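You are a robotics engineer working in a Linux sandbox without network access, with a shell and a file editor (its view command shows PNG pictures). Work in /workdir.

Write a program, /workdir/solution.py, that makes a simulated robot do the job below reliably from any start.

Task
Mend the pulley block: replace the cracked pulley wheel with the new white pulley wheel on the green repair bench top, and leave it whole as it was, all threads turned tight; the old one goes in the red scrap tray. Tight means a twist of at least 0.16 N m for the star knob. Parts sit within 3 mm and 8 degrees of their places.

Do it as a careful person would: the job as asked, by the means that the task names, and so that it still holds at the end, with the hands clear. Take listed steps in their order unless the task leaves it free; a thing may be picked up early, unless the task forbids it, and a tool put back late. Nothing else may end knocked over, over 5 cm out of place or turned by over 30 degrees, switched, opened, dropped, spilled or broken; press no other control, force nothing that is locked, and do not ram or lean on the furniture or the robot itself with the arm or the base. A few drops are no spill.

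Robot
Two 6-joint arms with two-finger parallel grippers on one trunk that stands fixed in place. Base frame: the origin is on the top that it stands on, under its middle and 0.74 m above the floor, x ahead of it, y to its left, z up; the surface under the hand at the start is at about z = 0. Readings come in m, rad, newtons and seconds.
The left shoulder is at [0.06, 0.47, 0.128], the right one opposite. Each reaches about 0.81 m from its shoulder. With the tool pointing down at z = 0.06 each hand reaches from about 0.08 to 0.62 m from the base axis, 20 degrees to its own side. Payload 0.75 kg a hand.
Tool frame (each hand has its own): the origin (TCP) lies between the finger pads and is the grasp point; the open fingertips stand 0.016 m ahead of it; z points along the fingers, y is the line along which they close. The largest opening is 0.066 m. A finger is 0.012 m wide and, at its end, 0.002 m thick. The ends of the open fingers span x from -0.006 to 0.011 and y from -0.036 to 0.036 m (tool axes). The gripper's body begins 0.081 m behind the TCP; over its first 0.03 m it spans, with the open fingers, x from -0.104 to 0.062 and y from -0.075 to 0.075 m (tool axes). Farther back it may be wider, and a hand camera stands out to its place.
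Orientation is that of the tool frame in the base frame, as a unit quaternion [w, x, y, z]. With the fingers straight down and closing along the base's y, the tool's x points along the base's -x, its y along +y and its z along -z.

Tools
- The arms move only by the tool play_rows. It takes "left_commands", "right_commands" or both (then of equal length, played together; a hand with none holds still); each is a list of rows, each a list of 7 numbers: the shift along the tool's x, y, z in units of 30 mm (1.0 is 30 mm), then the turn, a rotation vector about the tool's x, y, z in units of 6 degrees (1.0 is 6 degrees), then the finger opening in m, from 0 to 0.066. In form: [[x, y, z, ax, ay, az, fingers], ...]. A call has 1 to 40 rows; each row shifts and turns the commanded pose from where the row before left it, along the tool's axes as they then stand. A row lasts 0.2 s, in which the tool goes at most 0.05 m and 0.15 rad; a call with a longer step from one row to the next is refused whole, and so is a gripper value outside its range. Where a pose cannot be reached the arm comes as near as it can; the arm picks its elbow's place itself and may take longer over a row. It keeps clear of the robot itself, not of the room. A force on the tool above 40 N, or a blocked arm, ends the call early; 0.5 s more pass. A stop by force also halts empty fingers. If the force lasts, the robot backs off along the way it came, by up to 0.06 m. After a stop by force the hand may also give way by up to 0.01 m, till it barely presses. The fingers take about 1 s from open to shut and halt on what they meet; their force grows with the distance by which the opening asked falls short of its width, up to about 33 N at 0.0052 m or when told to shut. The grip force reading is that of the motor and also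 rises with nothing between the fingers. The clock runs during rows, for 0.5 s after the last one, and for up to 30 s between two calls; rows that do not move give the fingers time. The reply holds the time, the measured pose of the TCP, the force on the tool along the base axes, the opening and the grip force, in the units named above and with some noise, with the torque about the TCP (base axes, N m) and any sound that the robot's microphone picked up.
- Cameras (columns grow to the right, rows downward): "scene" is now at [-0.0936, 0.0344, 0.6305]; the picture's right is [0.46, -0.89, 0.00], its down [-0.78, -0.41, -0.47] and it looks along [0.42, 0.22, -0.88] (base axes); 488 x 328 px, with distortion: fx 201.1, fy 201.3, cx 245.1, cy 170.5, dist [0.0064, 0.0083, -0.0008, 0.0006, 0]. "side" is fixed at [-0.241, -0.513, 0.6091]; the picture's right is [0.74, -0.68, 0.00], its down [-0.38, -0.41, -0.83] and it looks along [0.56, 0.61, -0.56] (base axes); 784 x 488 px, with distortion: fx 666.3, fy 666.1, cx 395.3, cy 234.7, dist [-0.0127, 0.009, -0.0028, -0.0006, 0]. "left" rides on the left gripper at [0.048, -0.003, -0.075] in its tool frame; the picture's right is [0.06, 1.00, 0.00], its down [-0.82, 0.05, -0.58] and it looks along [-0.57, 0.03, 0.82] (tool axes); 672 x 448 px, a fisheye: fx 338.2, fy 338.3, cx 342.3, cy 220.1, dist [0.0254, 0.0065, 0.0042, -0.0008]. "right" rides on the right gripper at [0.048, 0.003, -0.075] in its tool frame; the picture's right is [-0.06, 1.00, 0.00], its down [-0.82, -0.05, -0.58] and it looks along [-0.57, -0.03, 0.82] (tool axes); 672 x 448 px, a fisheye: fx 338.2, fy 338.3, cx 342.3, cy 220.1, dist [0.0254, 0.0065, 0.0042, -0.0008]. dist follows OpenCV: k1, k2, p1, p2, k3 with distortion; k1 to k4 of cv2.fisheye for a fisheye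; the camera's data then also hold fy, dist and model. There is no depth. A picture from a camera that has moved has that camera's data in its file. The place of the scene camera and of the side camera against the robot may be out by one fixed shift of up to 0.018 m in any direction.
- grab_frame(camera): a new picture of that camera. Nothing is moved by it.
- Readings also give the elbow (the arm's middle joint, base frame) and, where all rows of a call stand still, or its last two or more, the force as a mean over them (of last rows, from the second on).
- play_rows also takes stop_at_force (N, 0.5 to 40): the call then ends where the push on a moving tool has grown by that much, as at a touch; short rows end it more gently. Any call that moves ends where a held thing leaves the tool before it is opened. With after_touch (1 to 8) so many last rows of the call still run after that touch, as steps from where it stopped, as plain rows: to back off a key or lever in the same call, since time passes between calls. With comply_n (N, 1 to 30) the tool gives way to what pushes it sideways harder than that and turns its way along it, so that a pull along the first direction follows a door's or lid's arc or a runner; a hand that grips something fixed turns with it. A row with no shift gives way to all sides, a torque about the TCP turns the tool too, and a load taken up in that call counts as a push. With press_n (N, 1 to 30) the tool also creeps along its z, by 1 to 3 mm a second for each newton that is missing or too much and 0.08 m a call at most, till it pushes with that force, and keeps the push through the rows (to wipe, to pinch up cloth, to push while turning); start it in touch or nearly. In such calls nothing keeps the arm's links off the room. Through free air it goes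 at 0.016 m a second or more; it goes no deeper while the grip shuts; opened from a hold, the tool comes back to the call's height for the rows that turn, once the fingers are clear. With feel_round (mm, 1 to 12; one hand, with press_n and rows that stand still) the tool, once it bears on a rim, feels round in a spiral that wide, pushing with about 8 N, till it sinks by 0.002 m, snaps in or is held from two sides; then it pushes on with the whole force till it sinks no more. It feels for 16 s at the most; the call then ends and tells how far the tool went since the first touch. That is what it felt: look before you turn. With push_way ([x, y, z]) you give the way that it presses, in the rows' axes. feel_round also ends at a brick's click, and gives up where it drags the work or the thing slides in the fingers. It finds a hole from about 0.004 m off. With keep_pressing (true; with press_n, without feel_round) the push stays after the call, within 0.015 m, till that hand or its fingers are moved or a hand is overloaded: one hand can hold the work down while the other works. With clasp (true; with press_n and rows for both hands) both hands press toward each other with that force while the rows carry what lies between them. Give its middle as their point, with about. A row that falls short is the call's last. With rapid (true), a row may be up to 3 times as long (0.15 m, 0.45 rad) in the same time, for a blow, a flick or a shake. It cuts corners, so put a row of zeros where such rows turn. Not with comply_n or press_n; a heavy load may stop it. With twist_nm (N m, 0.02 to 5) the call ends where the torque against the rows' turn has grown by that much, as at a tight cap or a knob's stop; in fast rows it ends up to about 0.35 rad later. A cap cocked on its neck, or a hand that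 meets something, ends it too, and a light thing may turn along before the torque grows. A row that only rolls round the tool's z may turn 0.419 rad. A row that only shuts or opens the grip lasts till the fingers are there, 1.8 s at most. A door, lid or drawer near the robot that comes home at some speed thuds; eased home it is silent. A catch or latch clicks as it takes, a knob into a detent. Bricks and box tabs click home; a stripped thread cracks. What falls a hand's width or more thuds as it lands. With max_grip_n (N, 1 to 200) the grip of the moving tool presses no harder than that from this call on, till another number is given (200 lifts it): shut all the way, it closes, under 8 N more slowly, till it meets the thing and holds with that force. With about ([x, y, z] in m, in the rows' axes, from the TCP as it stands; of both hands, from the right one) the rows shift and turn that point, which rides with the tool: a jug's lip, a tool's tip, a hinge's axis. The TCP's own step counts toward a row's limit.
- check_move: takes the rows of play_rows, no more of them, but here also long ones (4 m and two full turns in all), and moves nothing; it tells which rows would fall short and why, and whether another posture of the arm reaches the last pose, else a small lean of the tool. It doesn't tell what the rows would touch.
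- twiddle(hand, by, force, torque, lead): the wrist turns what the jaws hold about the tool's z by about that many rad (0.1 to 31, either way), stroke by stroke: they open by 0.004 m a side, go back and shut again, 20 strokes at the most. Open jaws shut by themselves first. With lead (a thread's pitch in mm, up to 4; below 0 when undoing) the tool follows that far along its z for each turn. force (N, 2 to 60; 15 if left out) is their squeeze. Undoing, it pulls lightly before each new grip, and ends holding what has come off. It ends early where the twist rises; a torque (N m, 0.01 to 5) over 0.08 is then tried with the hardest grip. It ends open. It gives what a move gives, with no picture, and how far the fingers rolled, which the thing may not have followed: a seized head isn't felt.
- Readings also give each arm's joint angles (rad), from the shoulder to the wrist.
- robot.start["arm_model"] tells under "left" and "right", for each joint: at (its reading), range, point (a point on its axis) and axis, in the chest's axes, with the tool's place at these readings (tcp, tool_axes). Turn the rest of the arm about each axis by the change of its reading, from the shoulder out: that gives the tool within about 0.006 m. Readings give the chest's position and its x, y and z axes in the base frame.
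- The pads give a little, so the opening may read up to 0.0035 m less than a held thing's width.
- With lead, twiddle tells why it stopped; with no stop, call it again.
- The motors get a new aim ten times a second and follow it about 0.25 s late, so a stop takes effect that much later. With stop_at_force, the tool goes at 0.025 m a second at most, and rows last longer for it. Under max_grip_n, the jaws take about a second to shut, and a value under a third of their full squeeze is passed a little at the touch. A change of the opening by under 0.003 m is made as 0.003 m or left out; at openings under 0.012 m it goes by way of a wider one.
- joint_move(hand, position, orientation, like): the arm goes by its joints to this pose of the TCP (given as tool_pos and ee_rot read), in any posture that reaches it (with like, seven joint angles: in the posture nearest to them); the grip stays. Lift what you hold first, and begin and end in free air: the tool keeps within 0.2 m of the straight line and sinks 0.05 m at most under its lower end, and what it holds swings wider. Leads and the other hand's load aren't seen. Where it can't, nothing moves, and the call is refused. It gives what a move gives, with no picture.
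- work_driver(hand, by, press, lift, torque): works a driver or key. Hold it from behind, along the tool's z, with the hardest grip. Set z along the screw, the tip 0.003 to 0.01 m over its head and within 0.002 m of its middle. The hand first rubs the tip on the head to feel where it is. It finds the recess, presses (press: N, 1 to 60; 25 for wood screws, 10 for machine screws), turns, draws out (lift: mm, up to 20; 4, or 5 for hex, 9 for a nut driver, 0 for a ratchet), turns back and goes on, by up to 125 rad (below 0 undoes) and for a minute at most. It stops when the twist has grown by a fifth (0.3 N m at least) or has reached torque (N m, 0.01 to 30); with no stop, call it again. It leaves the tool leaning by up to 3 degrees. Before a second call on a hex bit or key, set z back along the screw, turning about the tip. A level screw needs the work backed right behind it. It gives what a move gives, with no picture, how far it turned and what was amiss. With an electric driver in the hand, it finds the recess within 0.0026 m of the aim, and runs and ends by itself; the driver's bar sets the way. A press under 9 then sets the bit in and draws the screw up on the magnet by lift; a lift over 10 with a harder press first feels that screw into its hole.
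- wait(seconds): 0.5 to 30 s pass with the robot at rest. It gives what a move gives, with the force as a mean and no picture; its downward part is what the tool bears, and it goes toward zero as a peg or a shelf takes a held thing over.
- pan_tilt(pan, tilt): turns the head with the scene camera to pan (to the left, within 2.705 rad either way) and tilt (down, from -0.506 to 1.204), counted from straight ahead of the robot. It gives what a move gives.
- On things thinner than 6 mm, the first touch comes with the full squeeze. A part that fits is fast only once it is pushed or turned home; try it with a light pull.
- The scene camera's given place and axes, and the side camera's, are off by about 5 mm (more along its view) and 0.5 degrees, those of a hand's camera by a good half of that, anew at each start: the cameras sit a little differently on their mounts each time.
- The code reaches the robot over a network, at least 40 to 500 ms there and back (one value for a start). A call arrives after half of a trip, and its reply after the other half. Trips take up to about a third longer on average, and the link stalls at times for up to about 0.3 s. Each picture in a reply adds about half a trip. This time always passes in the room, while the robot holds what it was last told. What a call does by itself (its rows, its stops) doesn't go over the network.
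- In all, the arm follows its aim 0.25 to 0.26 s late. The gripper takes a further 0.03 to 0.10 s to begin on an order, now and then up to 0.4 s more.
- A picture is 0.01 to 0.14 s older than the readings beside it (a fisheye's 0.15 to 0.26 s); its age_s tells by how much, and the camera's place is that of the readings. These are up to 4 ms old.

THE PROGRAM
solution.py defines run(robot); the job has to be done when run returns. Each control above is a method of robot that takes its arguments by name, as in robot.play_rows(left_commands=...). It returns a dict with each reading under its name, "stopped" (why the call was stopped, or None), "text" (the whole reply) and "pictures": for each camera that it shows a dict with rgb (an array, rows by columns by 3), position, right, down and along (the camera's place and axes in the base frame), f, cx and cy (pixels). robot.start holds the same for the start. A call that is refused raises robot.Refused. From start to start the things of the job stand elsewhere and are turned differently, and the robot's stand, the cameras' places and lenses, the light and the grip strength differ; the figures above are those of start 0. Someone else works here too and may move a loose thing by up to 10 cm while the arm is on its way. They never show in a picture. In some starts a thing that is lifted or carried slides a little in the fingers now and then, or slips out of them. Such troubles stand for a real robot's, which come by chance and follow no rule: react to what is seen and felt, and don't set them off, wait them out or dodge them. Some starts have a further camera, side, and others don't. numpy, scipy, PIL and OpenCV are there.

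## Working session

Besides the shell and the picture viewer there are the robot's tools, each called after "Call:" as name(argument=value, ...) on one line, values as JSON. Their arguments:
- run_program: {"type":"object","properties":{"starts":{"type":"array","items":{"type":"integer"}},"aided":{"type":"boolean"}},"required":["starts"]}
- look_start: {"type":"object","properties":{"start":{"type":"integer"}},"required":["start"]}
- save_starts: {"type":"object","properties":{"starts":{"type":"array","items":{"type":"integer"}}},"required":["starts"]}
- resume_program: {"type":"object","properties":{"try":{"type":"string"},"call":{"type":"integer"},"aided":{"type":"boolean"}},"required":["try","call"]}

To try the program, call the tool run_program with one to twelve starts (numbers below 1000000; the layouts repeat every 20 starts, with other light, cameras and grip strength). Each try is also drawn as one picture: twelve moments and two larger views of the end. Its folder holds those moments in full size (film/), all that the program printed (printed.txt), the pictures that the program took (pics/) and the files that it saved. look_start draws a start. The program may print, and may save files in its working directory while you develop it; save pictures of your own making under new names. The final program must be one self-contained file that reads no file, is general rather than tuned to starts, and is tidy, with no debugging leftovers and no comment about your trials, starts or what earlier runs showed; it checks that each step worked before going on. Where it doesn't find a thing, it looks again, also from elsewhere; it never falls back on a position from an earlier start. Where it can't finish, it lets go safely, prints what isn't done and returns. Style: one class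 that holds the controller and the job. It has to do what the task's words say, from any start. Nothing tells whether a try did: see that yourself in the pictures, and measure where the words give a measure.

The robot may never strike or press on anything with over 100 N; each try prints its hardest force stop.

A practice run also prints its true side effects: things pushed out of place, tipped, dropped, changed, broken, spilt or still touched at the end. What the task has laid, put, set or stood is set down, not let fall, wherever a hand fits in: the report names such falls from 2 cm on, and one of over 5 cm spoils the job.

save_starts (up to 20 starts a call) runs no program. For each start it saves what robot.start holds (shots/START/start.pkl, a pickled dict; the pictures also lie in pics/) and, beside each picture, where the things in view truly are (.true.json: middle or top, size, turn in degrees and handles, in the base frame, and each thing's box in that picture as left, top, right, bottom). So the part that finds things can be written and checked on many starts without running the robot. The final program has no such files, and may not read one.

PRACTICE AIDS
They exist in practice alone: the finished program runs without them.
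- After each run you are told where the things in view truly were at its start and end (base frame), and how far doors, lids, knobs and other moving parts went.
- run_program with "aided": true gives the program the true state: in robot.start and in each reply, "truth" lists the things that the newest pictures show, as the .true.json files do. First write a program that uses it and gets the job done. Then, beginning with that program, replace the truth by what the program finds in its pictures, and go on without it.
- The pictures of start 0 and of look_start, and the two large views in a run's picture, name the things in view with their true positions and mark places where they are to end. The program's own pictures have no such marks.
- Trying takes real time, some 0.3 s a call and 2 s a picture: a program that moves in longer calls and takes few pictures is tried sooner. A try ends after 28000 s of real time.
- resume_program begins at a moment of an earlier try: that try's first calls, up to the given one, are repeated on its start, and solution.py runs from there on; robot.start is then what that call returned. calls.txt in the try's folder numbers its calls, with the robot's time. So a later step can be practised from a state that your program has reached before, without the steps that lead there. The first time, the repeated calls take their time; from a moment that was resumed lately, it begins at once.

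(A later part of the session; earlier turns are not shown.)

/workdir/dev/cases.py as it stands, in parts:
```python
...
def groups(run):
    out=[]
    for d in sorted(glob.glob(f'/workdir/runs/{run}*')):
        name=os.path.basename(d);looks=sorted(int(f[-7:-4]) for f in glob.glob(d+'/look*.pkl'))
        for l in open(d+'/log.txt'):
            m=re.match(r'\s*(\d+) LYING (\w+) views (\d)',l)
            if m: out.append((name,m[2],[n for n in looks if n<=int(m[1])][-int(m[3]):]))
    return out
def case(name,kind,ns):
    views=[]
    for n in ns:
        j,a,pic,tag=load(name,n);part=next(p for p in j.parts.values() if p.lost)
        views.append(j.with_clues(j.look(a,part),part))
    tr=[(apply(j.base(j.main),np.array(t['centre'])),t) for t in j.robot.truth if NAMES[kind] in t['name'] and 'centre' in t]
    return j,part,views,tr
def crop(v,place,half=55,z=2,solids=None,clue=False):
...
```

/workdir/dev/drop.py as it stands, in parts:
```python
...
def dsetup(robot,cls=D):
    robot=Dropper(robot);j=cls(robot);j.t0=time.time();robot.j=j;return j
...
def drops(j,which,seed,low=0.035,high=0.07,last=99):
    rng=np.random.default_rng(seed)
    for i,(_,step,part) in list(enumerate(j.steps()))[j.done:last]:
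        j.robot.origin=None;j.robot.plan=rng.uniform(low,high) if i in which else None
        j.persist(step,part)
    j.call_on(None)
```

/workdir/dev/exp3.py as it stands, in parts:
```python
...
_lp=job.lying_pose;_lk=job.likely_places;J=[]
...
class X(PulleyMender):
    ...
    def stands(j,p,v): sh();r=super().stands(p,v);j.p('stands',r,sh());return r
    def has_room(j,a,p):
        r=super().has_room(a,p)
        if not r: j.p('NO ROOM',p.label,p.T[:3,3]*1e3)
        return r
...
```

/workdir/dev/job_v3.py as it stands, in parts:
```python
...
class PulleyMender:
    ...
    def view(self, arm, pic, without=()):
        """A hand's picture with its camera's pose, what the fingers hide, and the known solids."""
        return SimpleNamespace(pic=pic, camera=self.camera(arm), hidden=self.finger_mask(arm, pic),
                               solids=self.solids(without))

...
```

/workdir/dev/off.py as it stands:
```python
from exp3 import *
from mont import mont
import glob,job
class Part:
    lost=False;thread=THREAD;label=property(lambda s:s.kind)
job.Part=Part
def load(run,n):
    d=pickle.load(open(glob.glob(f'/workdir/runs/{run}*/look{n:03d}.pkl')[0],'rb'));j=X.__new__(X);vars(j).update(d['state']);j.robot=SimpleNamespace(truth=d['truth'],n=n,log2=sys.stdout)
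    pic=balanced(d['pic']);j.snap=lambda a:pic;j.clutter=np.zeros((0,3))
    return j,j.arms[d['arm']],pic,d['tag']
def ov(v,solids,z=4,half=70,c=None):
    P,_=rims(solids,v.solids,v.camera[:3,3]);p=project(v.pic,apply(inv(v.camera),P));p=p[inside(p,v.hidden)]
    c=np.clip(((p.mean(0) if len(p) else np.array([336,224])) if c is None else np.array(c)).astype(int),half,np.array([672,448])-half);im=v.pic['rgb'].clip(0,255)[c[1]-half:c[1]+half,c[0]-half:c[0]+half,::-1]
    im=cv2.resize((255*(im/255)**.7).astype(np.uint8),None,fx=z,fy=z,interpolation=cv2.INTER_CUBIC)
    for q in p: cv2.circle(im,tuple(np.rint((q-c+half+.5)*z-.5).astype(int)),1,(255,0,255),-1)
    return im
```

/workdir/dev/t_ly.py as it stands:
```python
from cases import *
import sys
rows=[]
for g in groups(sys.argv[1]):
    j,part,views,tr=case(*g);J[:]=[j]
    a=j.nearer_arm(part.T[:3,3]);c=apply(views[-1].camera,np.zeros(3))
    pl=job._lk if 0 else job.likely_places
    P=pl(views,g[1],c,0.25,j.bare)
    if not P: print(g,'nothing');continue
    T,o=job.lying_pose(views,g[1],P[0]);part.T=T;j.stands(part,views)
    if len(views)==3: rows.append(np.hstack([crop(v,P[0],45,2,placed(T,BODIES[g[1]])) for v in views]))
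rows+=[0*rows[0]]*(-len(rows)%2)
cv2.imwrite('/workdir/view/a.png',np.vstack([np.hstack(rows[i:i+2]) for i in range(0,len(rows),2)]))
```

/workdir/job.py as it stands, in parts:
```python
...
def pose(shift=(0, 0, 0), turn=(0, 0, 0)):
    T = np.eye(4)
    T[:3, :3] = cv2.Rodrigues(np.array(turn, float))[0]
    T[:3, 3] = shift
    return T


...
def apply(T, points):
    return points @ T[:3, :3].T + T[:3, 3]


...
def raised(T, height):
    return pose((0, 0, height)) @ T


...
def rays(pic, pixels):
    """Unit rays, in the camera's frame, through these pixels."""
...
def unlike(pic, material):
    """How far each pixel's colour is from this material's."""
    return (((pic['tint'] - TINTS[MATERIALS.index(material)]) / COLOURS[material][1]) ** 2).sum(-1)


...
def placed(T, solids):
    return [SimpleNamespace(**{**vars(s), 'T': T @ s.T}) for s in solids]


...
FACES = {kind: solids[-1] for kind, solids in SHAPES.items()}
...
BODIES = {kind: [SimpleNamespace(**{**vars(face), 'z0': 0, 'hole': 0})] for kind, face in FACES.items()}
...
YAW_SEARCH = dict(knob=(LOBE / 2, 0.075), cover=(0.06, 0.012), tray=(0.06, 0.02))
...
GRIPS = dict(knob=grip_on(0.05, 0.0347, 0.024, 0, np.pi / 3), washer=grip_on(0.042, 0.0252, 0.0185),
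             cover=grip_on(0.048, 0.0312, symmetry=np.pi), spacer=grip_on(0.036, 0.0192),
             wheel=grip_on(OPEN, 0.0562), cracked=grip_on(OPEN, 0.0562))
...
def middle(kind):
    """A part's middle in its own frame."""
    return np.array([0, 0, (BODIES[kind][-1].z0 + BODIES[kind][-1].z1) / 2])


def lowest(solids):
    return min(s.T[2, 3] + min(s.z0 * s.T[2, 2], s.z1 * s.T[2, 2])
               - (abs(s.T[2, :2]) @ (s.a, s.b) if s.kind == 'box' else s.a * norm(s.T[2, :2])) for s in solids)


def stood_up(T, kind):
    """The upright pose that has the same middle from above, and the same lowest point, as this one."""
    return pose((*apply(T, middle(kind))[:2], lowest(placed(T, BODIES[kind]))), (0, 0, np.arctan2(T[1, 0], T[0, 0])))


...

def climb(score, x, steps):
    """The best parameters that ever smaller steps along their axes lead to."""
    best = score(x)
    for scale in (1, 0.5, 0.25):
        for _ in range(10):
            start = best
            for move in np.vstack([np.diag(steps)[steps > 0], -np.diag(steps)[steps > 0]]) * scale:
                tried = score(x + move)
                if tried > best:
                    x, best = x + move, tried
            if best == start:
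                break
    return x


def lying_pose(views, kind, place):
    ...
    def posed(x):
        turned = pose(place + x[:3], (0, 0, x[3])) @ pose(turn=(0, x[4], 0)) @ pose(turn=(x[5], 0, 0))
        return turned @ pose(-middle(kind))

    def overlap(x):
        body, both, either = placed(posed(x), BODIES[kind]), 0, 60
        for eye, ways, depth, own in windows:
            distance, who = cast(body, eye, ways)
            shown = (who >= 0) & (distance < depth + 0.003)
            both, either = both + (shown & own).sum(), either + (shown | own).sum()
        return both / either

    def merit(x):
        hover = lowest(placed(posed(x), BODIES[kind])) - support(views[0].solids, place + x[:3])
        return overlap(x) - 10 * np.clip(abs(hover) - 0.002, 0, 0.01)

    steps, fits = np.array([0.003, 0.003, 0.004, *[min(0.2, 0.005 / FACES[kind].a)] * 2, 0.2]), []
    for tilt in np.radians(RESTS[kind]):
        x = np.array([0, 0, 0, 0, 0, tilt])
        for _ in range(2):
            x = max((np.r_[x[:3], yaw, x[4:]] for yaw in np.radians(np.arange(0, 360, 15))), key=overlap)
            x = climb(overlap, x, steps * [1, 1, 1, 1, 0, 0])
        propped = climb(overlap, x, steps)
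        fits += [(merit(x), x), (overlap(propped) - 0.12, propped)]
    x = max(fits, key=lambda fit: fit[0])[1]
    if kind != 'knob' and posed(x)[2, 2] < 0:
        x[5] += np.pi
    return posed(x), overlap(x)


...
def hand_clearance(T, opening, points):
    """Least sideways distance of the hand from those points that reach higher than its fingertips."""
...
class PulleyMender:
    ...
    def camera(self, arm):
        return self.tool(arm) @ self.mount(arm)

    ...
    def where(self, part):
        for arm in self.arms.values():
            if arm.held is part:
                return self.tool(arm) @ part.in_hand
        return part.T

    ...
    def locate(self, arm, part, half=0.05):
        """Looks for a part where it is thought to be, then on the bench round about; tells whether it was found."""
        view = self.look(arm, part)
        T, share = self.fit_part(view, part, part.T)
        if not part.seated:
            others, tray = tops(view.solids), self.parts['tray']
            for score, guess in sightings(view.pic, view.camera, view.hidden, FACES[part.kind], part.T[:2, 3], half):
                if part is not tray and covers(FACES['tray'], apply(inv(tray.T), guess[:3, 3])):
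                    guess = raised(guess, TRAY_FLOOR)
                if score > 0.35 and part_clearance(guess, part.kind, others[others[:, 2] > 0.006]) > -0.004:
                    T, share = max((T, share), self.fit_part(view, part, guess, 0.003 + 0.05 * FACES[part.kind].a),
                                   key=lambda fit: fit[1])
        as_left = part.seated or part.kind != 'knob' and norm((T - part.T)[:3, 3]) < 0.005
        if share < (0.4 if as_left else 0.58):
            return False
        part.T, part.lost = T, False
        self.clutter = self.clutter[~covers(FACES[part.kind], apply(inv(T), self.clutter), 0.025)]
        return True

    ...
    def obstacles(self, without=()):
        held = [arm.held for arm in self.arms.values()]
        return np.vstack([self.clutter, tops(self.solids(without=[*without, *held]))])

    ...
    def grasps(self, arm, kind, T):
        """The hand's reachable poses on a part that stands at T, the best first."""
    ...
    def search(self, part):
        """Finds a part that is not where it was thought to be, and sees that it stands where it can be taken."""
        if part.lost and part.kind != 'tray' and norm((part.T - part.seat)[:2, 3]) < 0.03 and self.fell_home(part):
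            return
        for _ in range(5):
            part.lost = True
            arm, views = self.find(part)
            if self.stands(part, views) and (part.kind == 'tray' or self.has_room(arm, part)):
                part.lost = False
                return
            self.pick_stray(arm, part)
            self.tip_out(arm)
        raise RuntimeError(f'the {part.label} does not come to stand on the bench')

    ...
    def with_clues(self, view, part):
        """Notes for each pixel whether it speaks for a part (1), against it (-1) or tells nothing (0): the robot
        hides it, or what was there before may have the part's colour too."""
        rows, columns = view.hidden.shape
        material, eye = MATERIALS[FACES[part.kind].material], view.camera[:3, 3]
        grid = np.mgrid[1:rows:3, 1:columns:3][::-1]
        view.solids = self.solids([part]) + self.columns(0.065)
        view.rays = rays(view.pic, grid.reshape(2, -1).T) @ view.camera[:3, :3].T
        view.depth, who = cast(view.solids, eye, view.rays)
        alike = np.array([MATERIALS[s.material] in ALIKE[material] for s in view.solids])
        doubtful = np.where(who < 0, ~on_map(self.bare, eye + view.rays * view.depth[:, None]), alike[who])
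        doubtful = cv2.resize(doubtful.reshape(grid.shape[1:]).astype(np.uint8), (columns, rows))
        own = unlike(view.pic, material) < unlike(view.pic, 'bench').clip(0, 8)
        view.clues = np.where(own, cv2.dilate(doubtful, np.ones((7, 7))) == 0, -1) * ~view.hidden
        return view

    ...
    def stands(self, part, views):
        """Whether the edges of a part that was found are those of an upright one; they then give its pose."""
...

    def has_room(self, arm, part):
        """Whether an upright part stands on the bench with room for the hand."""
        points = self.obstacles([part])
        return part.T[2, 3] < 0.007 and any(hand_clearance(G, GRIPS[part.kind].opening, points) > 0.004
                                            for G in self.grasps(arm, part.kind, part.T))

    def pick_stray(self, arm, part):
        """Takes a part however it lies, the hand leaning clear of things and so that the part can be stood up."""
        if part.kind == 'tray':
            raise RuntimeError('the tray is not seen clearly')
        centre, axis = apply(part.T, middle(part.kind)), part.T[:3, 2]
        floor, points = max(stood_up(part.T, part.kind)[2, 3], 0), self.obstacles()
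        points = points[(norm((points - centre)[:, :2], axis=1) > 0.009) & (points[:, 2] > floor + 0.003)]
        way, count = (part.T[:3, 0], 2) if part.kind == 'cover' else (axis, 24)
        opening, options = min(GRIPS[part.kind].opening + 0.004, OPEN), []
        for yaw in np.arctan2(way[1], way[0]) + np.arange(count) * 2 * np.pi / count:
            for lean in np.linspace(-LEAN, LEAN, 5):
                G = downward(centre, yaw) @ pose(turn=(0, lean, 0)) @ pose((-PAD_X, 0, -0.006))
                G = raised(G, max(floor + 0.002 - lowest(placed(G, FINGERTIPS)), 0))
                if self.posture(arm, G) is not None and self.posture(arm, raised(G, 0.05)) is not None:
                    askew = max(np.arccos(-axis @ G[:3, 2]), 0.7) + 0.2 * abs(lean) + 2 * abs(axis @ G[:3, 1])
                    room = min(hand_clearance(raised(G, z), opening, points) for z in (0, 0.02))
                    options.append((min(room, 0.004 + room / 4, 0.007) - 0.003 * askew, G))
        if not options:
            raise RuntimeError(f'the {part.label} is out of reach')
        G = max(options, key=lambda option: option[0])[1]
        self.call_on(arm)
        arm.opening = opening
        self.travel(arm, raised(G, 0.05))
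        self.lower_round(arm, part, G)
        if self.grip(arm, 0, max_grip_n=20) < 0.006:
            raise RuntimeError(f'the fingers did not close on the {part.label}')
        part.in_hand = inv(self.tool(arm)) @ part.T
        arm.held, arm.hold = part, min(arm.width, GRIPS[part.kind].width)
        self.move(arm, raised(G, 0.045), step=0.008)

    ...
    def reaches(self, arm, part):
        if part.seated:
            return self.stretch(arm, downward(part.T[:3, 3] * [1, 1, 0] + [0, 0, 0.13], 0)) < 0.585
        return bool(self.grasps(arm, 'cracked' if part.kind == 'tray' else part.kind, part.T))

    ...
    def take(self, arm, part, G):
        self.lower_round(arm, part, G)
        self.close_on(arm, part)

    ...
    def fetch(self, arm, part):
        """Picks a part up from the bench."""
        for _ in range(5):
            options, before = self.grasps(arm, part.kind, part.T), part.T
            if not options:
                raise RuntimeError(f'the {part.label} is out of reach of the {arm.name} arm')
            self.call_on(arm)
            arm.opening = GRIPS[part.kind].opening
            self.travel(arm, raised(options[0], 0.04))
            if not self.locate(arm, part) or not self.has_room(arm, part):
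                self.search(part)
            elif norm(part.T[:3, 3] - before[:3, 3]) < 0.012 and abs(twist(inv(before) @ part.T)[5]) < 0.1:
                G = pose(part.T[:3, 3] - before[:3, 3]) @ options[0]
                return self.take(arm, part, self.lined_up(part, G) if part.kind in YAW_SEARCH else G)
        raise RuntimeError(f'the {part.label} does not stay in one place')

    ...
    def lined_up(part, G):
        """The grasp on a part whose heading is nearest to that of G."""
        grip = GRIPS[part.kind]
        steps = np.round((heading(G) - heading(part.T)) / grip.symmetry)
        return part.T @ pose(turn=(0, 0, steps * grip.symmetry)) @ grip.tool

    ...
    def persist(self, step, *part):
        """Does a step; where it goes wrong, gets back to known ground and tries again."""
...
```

View /workdir/view/c.png

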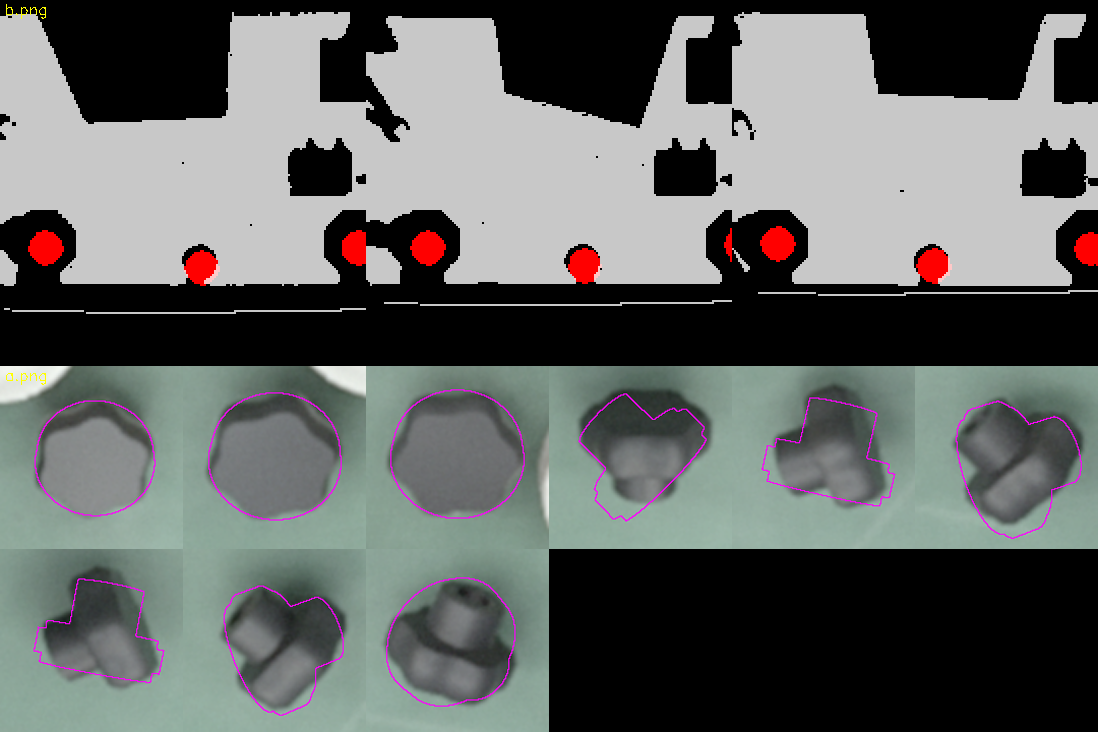

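```bash
cd /workdir/dev && cat > t_c.py <<'E'
from cases import *
for g in groups('024'):
    if len(g[2])<3: continue
    j,part,views,tr=case(*g);J[:]=[j]
    P=job._lk(views,g[1],apply(views[-1].camera,np.zeros(3)),0.25,j.bare)[0] if 0 else exp_lk(views,g[1],views[-1].camera[:3,3],0.25,j.bare)[0]
    c,t=min(tr,key=lambda x:norm(x[0]-P));out=[]
    for v in views:
        eye=v.camera[:3,3];cl=v.clues[1::3,1::3].ravel();near=(norm(np.cross(v.rays,P-eye),axis=1)<0.035)&(cl>0)
        d=v.rays[near].mean(0);out.append((eye+d*(0.018-eye[2])/d[2]-c)[:2]*1e3)
    print(g[0],t['tilt'],np.round(c*1e3),np.round(out,1).tolist(),'eye',[np.round((v.camera[:3,3]-P)*1e3).tolist() for v in views])
E
sed -i 's/^from cases import \*/from cases import *\nfrom exp3 import _lk as exp_lk/' t_c.py; python t_c.py
```

```text
024_start70 0 [111. -38.  13.] [[6.3, -0.6], [7.1, -1.3], [7.2, -0.2]] eye [[53.0, 88.0, 202.0], [-53.0, 79.0, 181.0], [-88.0, -25.0, 182.0]]
024_start70 90 [-158.  137.   18.] [[7.2, -1.0], [7.8, -0.1], [9.9, 2.1]] eye [[88.0, 63.0, 182.0], [-14.0, 100.0, 184.0], [-84.0, 18.0, 184.0]]
024_start70 90 [-171.  127.   18.] [[7.5, 0.1], [10.0, -1.8], [9.8, -1.5]] eye [[89.0, 52.0, 183.0], [-11.0, 95.0, 185.0], [-86.0, 18.0, 185.0]]
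024_start71 0 [-53. -25.  14.] [[-3.8, -2.0], [-0.9, -2.7], [0.8, -2.8]] eye [[-107.0, 6.0, 183.0], [-42.0, 95.0, 185.0], [63.0, 68.0, 183.0]]
024_start71 0 [-53. -25.  14.] [[-3.2, -2.2], [-0.7, -1.9], [1.1, -2.5]] eye [[-97.0, 8.0, 187.0], [-36.0, 97.0, 187.0], [70.0, 73.0, 209.0]]
024_start71 0 [-55. -26.  14.] [[1.0, -3.9], [0.1, -3.4], [-2.0, -2.7]] eye [[70.0, 66.0, 186.0], [-35.0, 90.0, 185.0], [-95.0, 2.0, 184.0]]
024_start71 0 [135. 169.  14.] [[2.6, -2.5], [2.6, -3.0], [2.0, -4.1]] eye [[-74.0, -57.0, 180.0], [-85.0, 51.0, 179.0], [11.0, 102.0, 177.0]]
024_start71 60 [132. 187.  16.] [[0.1, -2.7], [-1.3, -0.5], [-0.1, -0.9]] eye [[-67.0, -74.0, 186.0], [-78.0, 35.0, 186.0], [18.0, 84.0, 186.0]]
024_start71 0 [140. 181.  14.] [[3.6, -3.0], [3.7, -3.2], [2.5, -4.1]] eye [[-77.0, -67.0, 179.0], [-88.0, 41.0, 180.0], [7.0, 93.0, 179.0]]
024_start71 60 [131. 176.  16.] [[0.2, -2.0], [-2.1, -1.6], [-0.7, -2.8]] eye [[20.0, 97.0, 185.0], [-77.0, 46.0, 185.0], [-66.0, -63.0, 184.0]]
024_start71 0 [137. 180.  14.] [[2.6, -4.5], [3.2, -3.8], [3.1, -3.3]] eye [[10.0, 91.0, 178.0], [-86.0, 42.0, 179.0], [-75.0, -66.0, 177.0]]
024_start71 60 [137. 169.  16.] [[2.6, -3.4], [2.2, -1.8], [5.4, -1.0]] eye [[-76.0, -55.0, 185.0], [-89.0, 53.0, 185.0], [9.0, 104.0, 184.0]]
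024_start71 0 [129. 180.  14.] [[2.5, -3.7], [3.2, -3.0], [2.6, -2.5]] eye [[16.0, 93.0, 178.0], [-79.0, 42.0, 179.0], [-68.0, -66.0, 179.0]]
024_start71 0 [-56.  54.  14.] [[-1.4, -2.7], [1.0, -3.5], [2.0, -3.7]] eye [[-108.0, 0.0, 186.0], [-52.0, 89.0, 187.0], [54.0, 73.0, 185.0]]
```

```bash
cd /workdir/dev && cat > t_c.py <<'E'
from cases import *
from exp3 import _lk as exp_lk,_lp
g=[g for g in groups('024_start70') if len(g[2])==3][1]
j,part,views,tr=case(*g);J[:]=[j]
P=exp_lk(views,g[1],views[-1].camera[:3,3],0.25,j.bare)[0]
oc=job.climb
def cl(score,x,steps):
    r=oc(score,x,steps);print(np.round(x[:3]*1e3),np.round(np.degrees(x[3:])),'->',np.round(r[:3]*1e3),np.round(np.degrees(r[3:])),'%.2f %.2f'%(score(x),score(r)));return r
job.climb=cl
T,o=_lp(views,'knob',P)
T=pose(P+[0,0,-0.004],(0,0,float(sys.argv[1])))@pose(turn=(np.pi/2,0,0))@pose(-middle('knob'))
cv2.imwrite('/workdir/view/a.png',np.vstack([np.hstack([crop(v,P,45,3,placed(T,BODIES['knob']),c) for v in views]) for c in (0,1)]))
E
python t_c.py 2.0
```

```text
[0. 0. 0.] [0. 0. 0.] -> [ 3.  2. -5.] [0. 0. 0.] 0.54 0.58
[ 3.  2. -5.] [0. 0. 0.] -> [ 3.  2. -5.] [0. 0. 0.] 0.58 0.58
[ 3.  2. -5.] [0. 0. 0.] -> [ 3.  2. -5.] [ 6. 11.  9.] 0.58 0.59
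[0. 0. 0.] [ 0.  0. 61.] -> [ 2. -2.  4.] [ 0.  0. 61.] 0.60 0.66
[ 2. -2.  4.] [ 0.  0. 61.] -> [ 2. -2.  4.] [ 0.  0. 61.] 0.66 0.66
[ 2. -2.  4.] [ 0.  0. 61.] -> [ 2. -2.  4.] [ 0.  0. 61.] 0.66 0.66
[0. 0. 0.] [ 0.  0. 90.] -> [ 3. -3. -8.] [ 0.  0. 90.] 0.60 0.64
[ 3. -3. -8.] [ 0.  0. 90.] -> [ 3. -3. -8.] [ 0.  0. 90.] 0.64 0.64
[ 3. -3. -8.] [ 0.  0. 90.] -> [ 3. -3. -8.] [ 0.  0. 90.] 0.64 0.64
[0. 0. 0.] [  0.   0. 180.] -> [ 3.  3. -4.] [  0.   0. 180.] 0.53 0.57
[ 3.  3. -4.] [  0.   0. 180.] -> [ 3.  3. -4.] [  0.   0. 180.] 0.57 0.57
[ 3.  3. -4.] [  0.   0. 180.] -> [ 3.  3. -4.] [  0.   0. 180.] 0.57 0.57
```

View /workdir/view/a.png

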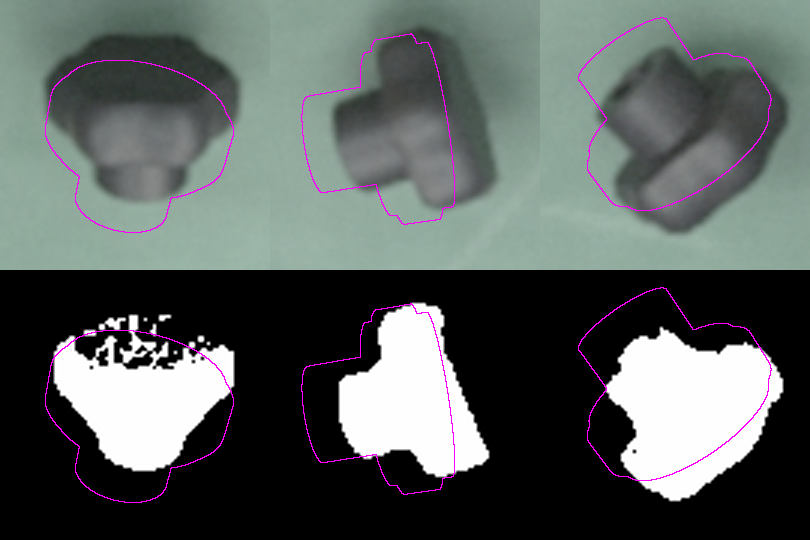

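```bash
cd /workdir && python - <<'E'
s=open('job.py').read()
def rep(a,b,n=1):
    global s
    assert s.count(a)==n,(a,s.count(a))
    s=s.replace(a,b)
rep('''        x = np.array([0, 0, 0, 0, 0, tilt])
        for _ in range(2):
            x = max((np.r_[x[:3], yaw, x[4:]] for yaw in np.radians(np.arange(0, 360, 15))), key=overlap)
            x = climb(overlap, x, steps * [1, 1, 1, 1, 0, 0])
''','''        yaws = np.arange(0, 2 * np.pi, 0.27) if FACES[kind].kind == 'box' or tilt % np.pi else [0]
        x = max((climb(overlap, np.array([0, 0, 0, yaw, 0, tilt]), steps * [1, 1, 0, 0, 0, 0], 1) for yaw in yaws),
                key=overlap)
        x = climb(overlap, x, steps * [1, 1, 1, 1, 0, 0])
''')
rep('''def climb(score, x, steps):''','''def climb(score, x, steps, levels=3):''')
rep('''    for scale in (1, 0.5, 0.25):''','''    for scale in 0.5 ** np.arange(levels):''')
rep('''        own = unlike(view.pic, material) < unlike(view.pic, 'bench').clip(0, 8)
''','''        dark = view.pic['rgb'].mean(-1) < 55
        own = unlike(view.pic, material) < np.where(dark, 8, unlike(view.pic, 'bench').clip(0, 8))
''')
open('job.py','w').write(s)
E
cd dev; python t_ly.py 024 | sed 's/  */ /g' | grep -A1 "LYING knob views 3" | cut -c1-200
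```

```text
 63 LYING knob views 3 overlap 0.86 middle [118.15 -37.95 19. ] tilt 0 az 0 low -1.3 cpu 0.4 TRUTH [([-6, 43, 83], 0), ([111, -38, 13], 0)]
 63 stands True [0.81, 0.84, 0.86]
--
 117 LYING knob views 3 overlap 0.86 middle [-145.44 139.9 16. ] tilt 90 az 34 low -3.7 cpu 0.4 TRUTH [([-6, 43, 83], 0), ([-158, 137, 18], 90)]
 117 stands False [0.32, 0.23, 0.26]
--
 172 LYING knob views 3 overlap 0.85 middle [-157.94 124. 15. ] tilt 90 az -28 low -4.7 cpu 0.4 TRUTH [([-6, 43, 83], 0), ([-171, 127, 18], 90)]
 172 stands False [0.27, 0.25, 0.36]
--
 61 LYING knob views 3 overlap 0.86 middle [-51.44 -27.01 18. ] tilt 0 az 0 low -2.2 cpu 0.4 TRUTH [([-1, 45, 84], 0), ([-53, -25, 14], 0)]
 61 stands True [0.82, 0.9, 0.88]
--
 81 LYING knob views 3 overlap 0.83 middle [-52.3 -24.56 19. ] tilt 61 az 123 low -0.0 cpu 0.4 TRUTH [([-1, 44, 84], 0), ([-53, -25, 14], 0)]
 81 stands True [0.86, 0.87, 0.87]
--
 116 LYING knob views 3 overlap 0.86 middle [-52.97 -27.93 18. ] tilt 0 az 0 low -2.2 cpu 0.3 TRUTH [([-1, 44, 84], 0), ([-55, -26, 14], 0)]
 116 stands True [0.89, 0.86, 0.89]
--
 132 LYING knob views 3 overlap 0.86 middle [137.98 166.1 18. ] tilt 0 az 0 low -2.2 cpu 0.4 TRUTH [([-1, 44, 84], 0), ([135, 169, 14], 0)]
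 132 stands True [0.84, 0.96, 0.93]
--
 149 LYING knob views 3 overlap 0.88 middle [130.42 187.2 16. ] tilt 61 az 145 low -3.0 cpu 0.4 TRUTH [([-1, 44, 84], 0), ([132, 187, 16], 60)]
 149 stands False [0.3, 0.41, 0.34]
--
 168 LYING knob views 3 overlap 0.86 middle [143.44 178.34 18. ] tilt 0 az 0 low -2.2 cpu 0.4 TRUTH [([-1, 44, 84], 0), ([140, 181, 14], 0)]
 168 stands True [0.82, 0.89, 0.88]
--
 184 LYING knob views 3 overlap 0.88 middle [129.57 174.87 16. ] tilt 61 az 160 low -3.0 cpu 0.4 TRUTH [([-1, 44, 84], 0), ([131, 176, 16], 60)]
 184 stands False [0.29, 0.49, 0.32]
--
 203 LYING knob views 3 overlap 0.86 middle [140.18 176.74 18. ] tilt 0 az 0 low -2.2 cpu 0.4 TRUTH [([-1, 44, 84], 0), ([137, 180, 14], 0)]
 203 stands True [0.88, 0.88, 0.8]
--
 221 LYING knob views 3 overlap 0.86 middle [145.56 168.02 17. ] tilt 61 az 18 low -2.0 cpu 0.4 TRUTH [([-1, 44, 84], 0), ([137, 169, 16], 60)]
 221 stands False [0.15, 0.25, 0.33]
--
 238 LYING knob views 3 overlap 0.86 middle [132.88 177.03 16. ] tilt 0 az 0 low -4.2 cpu 0.4 TRUTH [([-1, 44, 84], 0), ([129, 180, 14], 0)]
 238 stands True [0.93, 0.88, 0.77]
--
 285 LYING knob views 3 overlap 0.86 middle [-52.77 51.51 18. ] tilt 0 az 0 low -2.2 cpu 0.4 TRUTH [([-56, 54, 14], 0), ([-113, -6, 14], 0)]
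 285 stands True [0.88, 0.86, 0.92]
```

View /workdir/view/a.png

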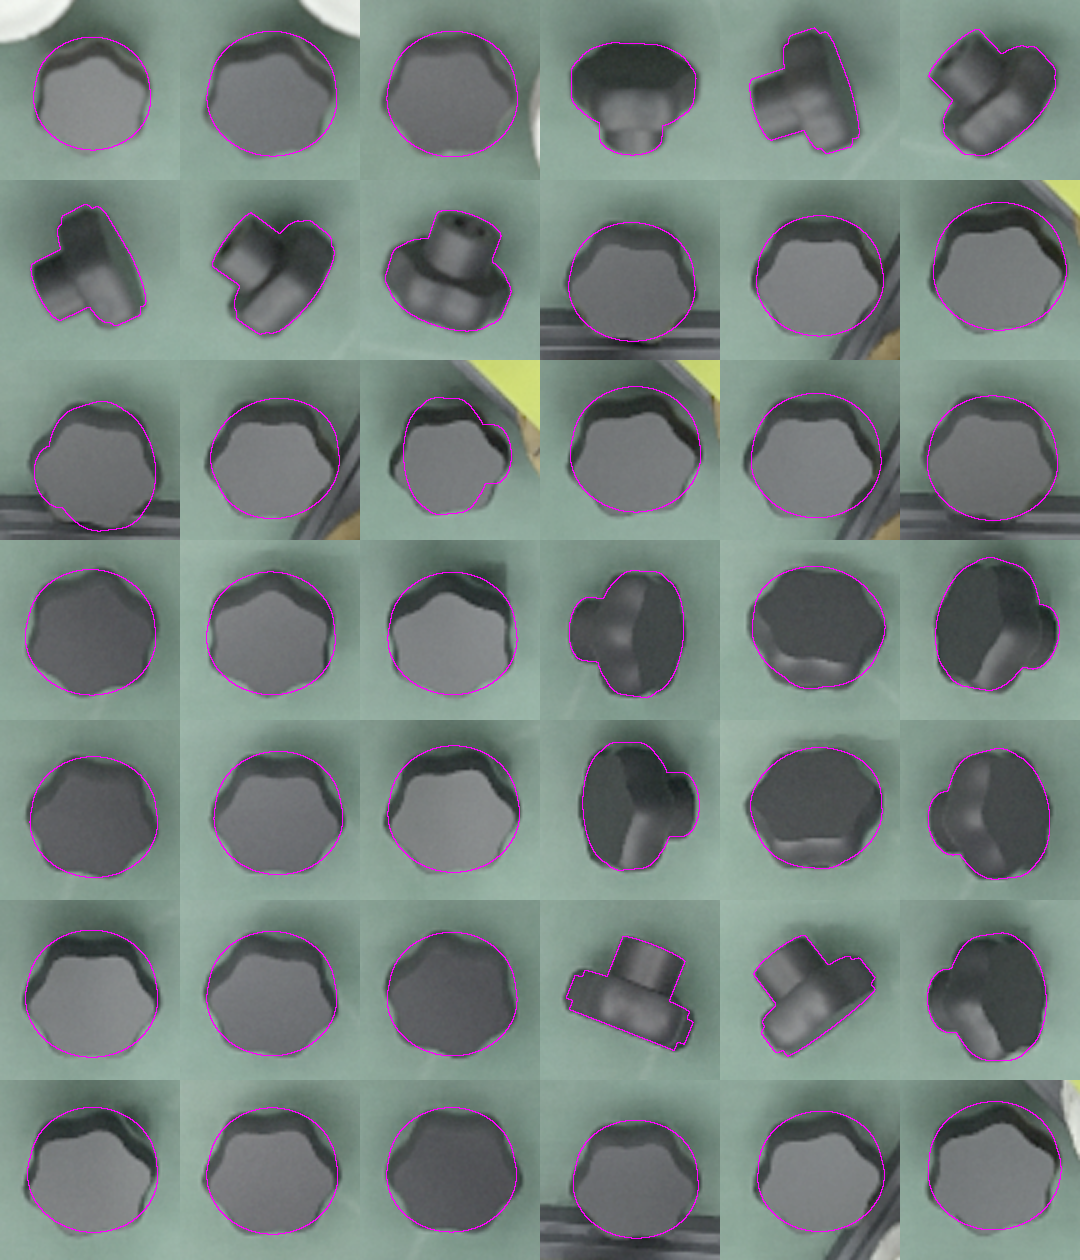

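```bash
cd /workdir && python - <<'E'
s=open('job.py').read()
def rep(a,b,n=1):
    global s
    assert s.count(a)==n,(a,s.count(a))
    s=s.replace(a,b)
def cut(a,b,new):
    global s
    i=s.index(a);k=s.index(b,i)
    s=s[:i]+new+s[k:]
rep('''np.clip(abs(hover) - 0.002, 0, 0.01)''','''np.clip(abs(hover + 0.001) - 0.003, 0, 0.01)''')
rep('''    return posed(x), overlap(x)
''','''    return raised(posed(x), max(-lowest(placed(posed(x), BODIES[kind])), 0)), overlap(x)
''')
rep('''floor, points = max(stood_up(part.T, part.kind)[2, 3], 0), self.obstacles()''','''floor, points = stood_up(part.T, part.kind)[2, 3], self.obstacles()''')
rep('''            if self.stands(part, views) and (part.kind == 'tray' or self.has_room(arm, part)):
''','''            if self.stands(part, views) and self.has_room(part, self.grasps(arm, part.kind, part.T)):
''')
cut('    def has_room(','    def pick_stray(','''    def has_room(self, part, grasps):
        """Whether an upright part stands on the bench, with room for the hand in one of these grasps."""
        points = self.obstacles([part])
        return part.T[2, 3] < 0.007 and any(hand_clearance(G, GRIPS[part.kind].opening, points) > 0.003 for G in grasps)

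''')
rep('''            if self.stands(part, views) and self.has_room(part, self.grasps(arm, part.kind, part.T)):
''','''            upright = self.stands(part, views)
            if part.kind == 'tray' or upright and self.has_room(part, self.grasps(arm, part.kind, part.T)):
''')
rep('''        if part.kind == 'tray':
            raise RuntimeError('the tray is not seen clearly')
''','')
cut('''            if not self.locate(arm, part) or not self.has_room''','''        raise RuntimeError(f'the {part.label} does not stay''','''            if not (self.locate(arm, part) and self.has_room(part, self.grasps(arm, part.kind, part.T))):
                self.search(part)
                continue
            G = pose(part.T[:3, 3] - before[:3, 3]) @ options[0]
            G = self.lined_up(part, G) if part.kind in YAW_SEARCH else G
            if norm(part.T[:3, 3] - before[:3, 3]) < 0.012 and self.has_room(part, [G]):
                return self.take(arm, part, G)
''')
open('job.py','w').write(s)
s=open('dev/exp3.py').read()
rep('''    def has_room(j,a,p):
        r=super().has_room(a,p)''','''    def has_room(j,p,g):
        r=super().has_room(p,g)''')
open('dev/exp3.py','w').write(s)
E
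cd dev; cat > t_room.py <<'E'
from off import *
import re,os,collections
S=collections.defaultdict(list)
for d in sorted(glob.glob('/workdir/runs/01[3-6]*')):
    fs=sorted(glob.glob(d+'/state*.pkl'))
    for f in fs[:1]+fs[7:8]:
        j=X.__new__(X);vars(j).update(pickle.load(open(f,'rb')));out=[]
        for p in j.parts.values():
            if p.seated or p.kind in('tray','cracked'): continue
            a=j.main if j.reaches(j.main,p) else j.helper
            G=j.grasps(a,p.kind,p.T)
            out.append((p.label,round(1e3*hand_clearance(G[0],GRIPS[p.kind].opening,j.obstacles([p]))) if G else None))
        print(d[-11:],out)
E
python t_room.py
```

```text
014_start28 [('new wheel', 77)]
014_start28 [('cover', 33), ('spacer', 22), ('washer', 29), ('knob', 33), ('washer', 30), ('knob', 23), ('new wheel', 30)]
015_start24 [('new wheel', 24)]
015_start24 [('cover', 31), ('spacer', 33), ('washer', 21), ('knob', 41), ('washer', 22), ('knob', 35), ('new wheel', 29)]
015_start31 [('new wheel', 23)]
015_start31 [('cover', 39), ('spacer', 22), ('washer', 28), ('knob', 31), ('washer', 34), ('knob', 35), ('new wheel', 40)]
015_start33 [('new wheel', 11)]
015_start33 [('cover', 37), ('spacer', 37), ('washer', 19), ('knob', 30), ('washer', 25), ('knob', 31), ('new wheel', 11)]
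016_start22 [('new wheel', 17)]
016_start22 [('cover', 38), ('spacer', 20), ('washer', 20), ('knob', 33), ('washer', 31), ('knob', 31), ('new wheel', 24)]
016_start23 [('new wheel', 20)]
016_start23 [('cover', 30), ('spacer', 29), ('washer', -8), ('knob', 35), ('washer', -8), ('knob', 33), ('new wheel', 31)]
016_start25 [('new wheel', 69)]
016_start25 [('cover', 45), ('spacer', 15), ('washer', 20), ('knob', 27), ('washer', 24), ('knob', 43), ('new wheel', 33)]
016_start26 [('new wheel', 3)]
016_start26 [('cover', 31), ('spacer', 27), ('washer', -8), ('knob', 31), ('washer', -8), ('knob', 27), ('new wheel', 18)]
016_start27 [('new wheel', 20)]
016_start27 [('cover', 30), ('spacer', 36), ('washer', 31), ('knob', 23), ('washer', 28), ('knob', 36), ('new wheel', 43)]
016_start29 [('new wheel', 6)]
016_start29 [('cover', 33), ('spacer', 25), ('washer', 22), ('knob', 24), ('washer', 25), ('knob', 47), ('new wheel', 6)]
016_start34 [('new wheel', 45)]
016_start34 [('cover', 25), ('spacer', 22), ('washer', 28), ('knob', 26), ('washer', 29), ('knob', 37), ('new wheel', 41)]
016_start36 [('new wheel', 18)]
016_start36 [('cover', 33), ('spacer', 26), ('washer', 23), ('knob', 33), ('washer', 23), ('knob', 22), ('new wheel', 27)]
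016_start39 [('new wheel', 47)]
016_start39 [('cover', 34), ('spacer', 23), ('washer', 24), ('knob', 35), ('washer', 28), ('knob', 41), ('new wheel', 55)]
```

```bash
cd /workdir && grep -E "washer" runs/016_start23/log.txt | sed 's/  */ /g' | cut -c1-170; grep -E "locate washer" runs/016_start26/log.txt | sed 's/  */ /g' | cut -c1-170
```

```text
 98 gripped washer [ 3.79 0. 17.94] tcp [ 0.31 -46.93 79.93] w 0.0253 F [-2.1, 3.2, -0.7] q6 -0.41
 101 held washer [ 3.68 0.11 18.09] change [ 0.1 0.11 -0.15 -0. 3.47 0. ] foot [-90.83 -42.49 39.28] [0.87]
 108 locate washer True [-91.61 -42.6 -0.4 ] change [-1.11 -0.45 -0.4 3.76] [0.63, 0.64, 0.0, 0.0]
 108 CHECKPOINT 3 lay_aside ['washer'] clock 262.9 wall 460
 116 gripped washer [ 2.18 0. 17.51] tcp [ 0.38 40.22 79.48] w 0.0251 F [-0.7, 0.1, -0.4] q6 -0.48
 119 held washer [ 2.4 0.07 17.68] change [-0.22 0.07 -0.17 0. 3.27 -0. ] foot [ -89.16 -110.27 35.47] [0.9]
 125 locate washer True [-91.98 -42.7 -0.51] change [-1.33 72.54 -0.51 3.32] [0.65, 0.63, 0.77]
 125 CHECKPOINT 4 lay_aside ['washer'] clock 288.0 wall 496
 243 locate washer True [ -91.27 -114.2 -0.49] change [ 0.34 -71.6 -0.09 -0. ] [0.88, 0.88, 0.88, 0.0]
 245 locate washer True [ -90.97 -114.6 -0.72] change [ 0.3 -0.4 -0.22 -0. ] [0.91, 0.9, 0.0]
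 249 gripped washer [ 3.18 0. 17.16] tcp [ -92.01 -117.67 16.44] w 0.0256 F [1.1, -4.3, 0.1] q6 -0.44
 251 held washer [ 1.8 0.09 17.7 ] change [ 1.38 0.09 -0.53 0. 0.16 -0. ] foot [ 1.22 -44.21 96.03] [0.95]
 258 held washer [ 1.9 0.1 17.55] change [-0.1 0.01 0.15 -0. 1.46 -0. ] foot [ 0.33 -43.86 78.16] [0.83]
 265 CHECKPOINT 11 put_back ['washer'] clock 487.4 wall 814
 267 locate washer True [-90.96 -42.16 -0.91] change [ 1.02 0.53 -0.4 -0. ] [0.85, 0.85, 0.0]
 270 gripped washer [ 4.18 0. 18.85] tcp [-86.9 -43.49 17.94] w 0.0253 F [0.1, -2.9, -0.6] q6 0.83
 272 held washer [ 4.01 0.09 18.82] change [ 0.17 0.09 0.03 0. 0.52 -0. ] foot [-0.18 42.89 96.03] [0.98]
 277 held washer [ 4.11 0.08 18.64] change [-0.1 -0.01 0.18 0. 0.98 -0. ] foot [ 0.26 43.29 77.76] [0.88]
 283 CHECKPOINT 12 put_back ['washer'] clock 510.0 wall 856
 108 locate washer True [-90.24 -43.43 -0.45] change [-0.77 0.02 -0.45 0.56] [0.57, 0.58, 0.0]
 128 locate washer True [-90.6 -42.73 -0.36] change [-0.27 71.73 -0.36 2.49] [0.56, 0.55, 0.74]
 237 locate washer True [-90.06 -43.07 -0.07] change [0.18 0.36 0.38 0. ] [0.93, 0.93, 0.85, 0.0]
 258 locate washer True [ -90.58 -114.24 -0.03] change [ 0.02 -71.51 0.33 0. ] [0.0, 0.95]
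 260 locate washer True [ -90.26 -113.71 -0.11] change [ 0.33 0.53 -0.08 -0. ] [0.9, 0.9, 0.0]
```

```bash
cd /workdir && python - <<'E'
s=open('job.py').read()
def rep(a,b,n=1):
    global s
    assert s.count(a)==n,(a,s.count(a))
    s=s.replace(a,b)
rep('''        if not part.seated:
            others, tray =''','''        if not part.seated and share < 0.75:
            others, tray =''')
rep("points) > 0.003 for G in grasps)","points) > 0.001 for G in grasps)")
open('job.py','w').write(s)
E
awk 'length>120' job.py; cp job.py dev/exp3.py dev/drop.py frozen/; cat > solution.py <<'E'
import sys; sys.path[:0]=['/workdir/frozen']
import job
sys.path[1:1]=['/workdir/dev']
from drop import *
def run(robot):
    seed=int(abs(robot.start['left_tool_pos'][0])*1e4)
    j=dsetup(robot);j.persist(j.prepare)
    drops(j,np.flatnonzero(np.random.default_rng(seed+1).random(14)<0.6),seed,0.035,0.085)
E
```

```text
(no output)
```

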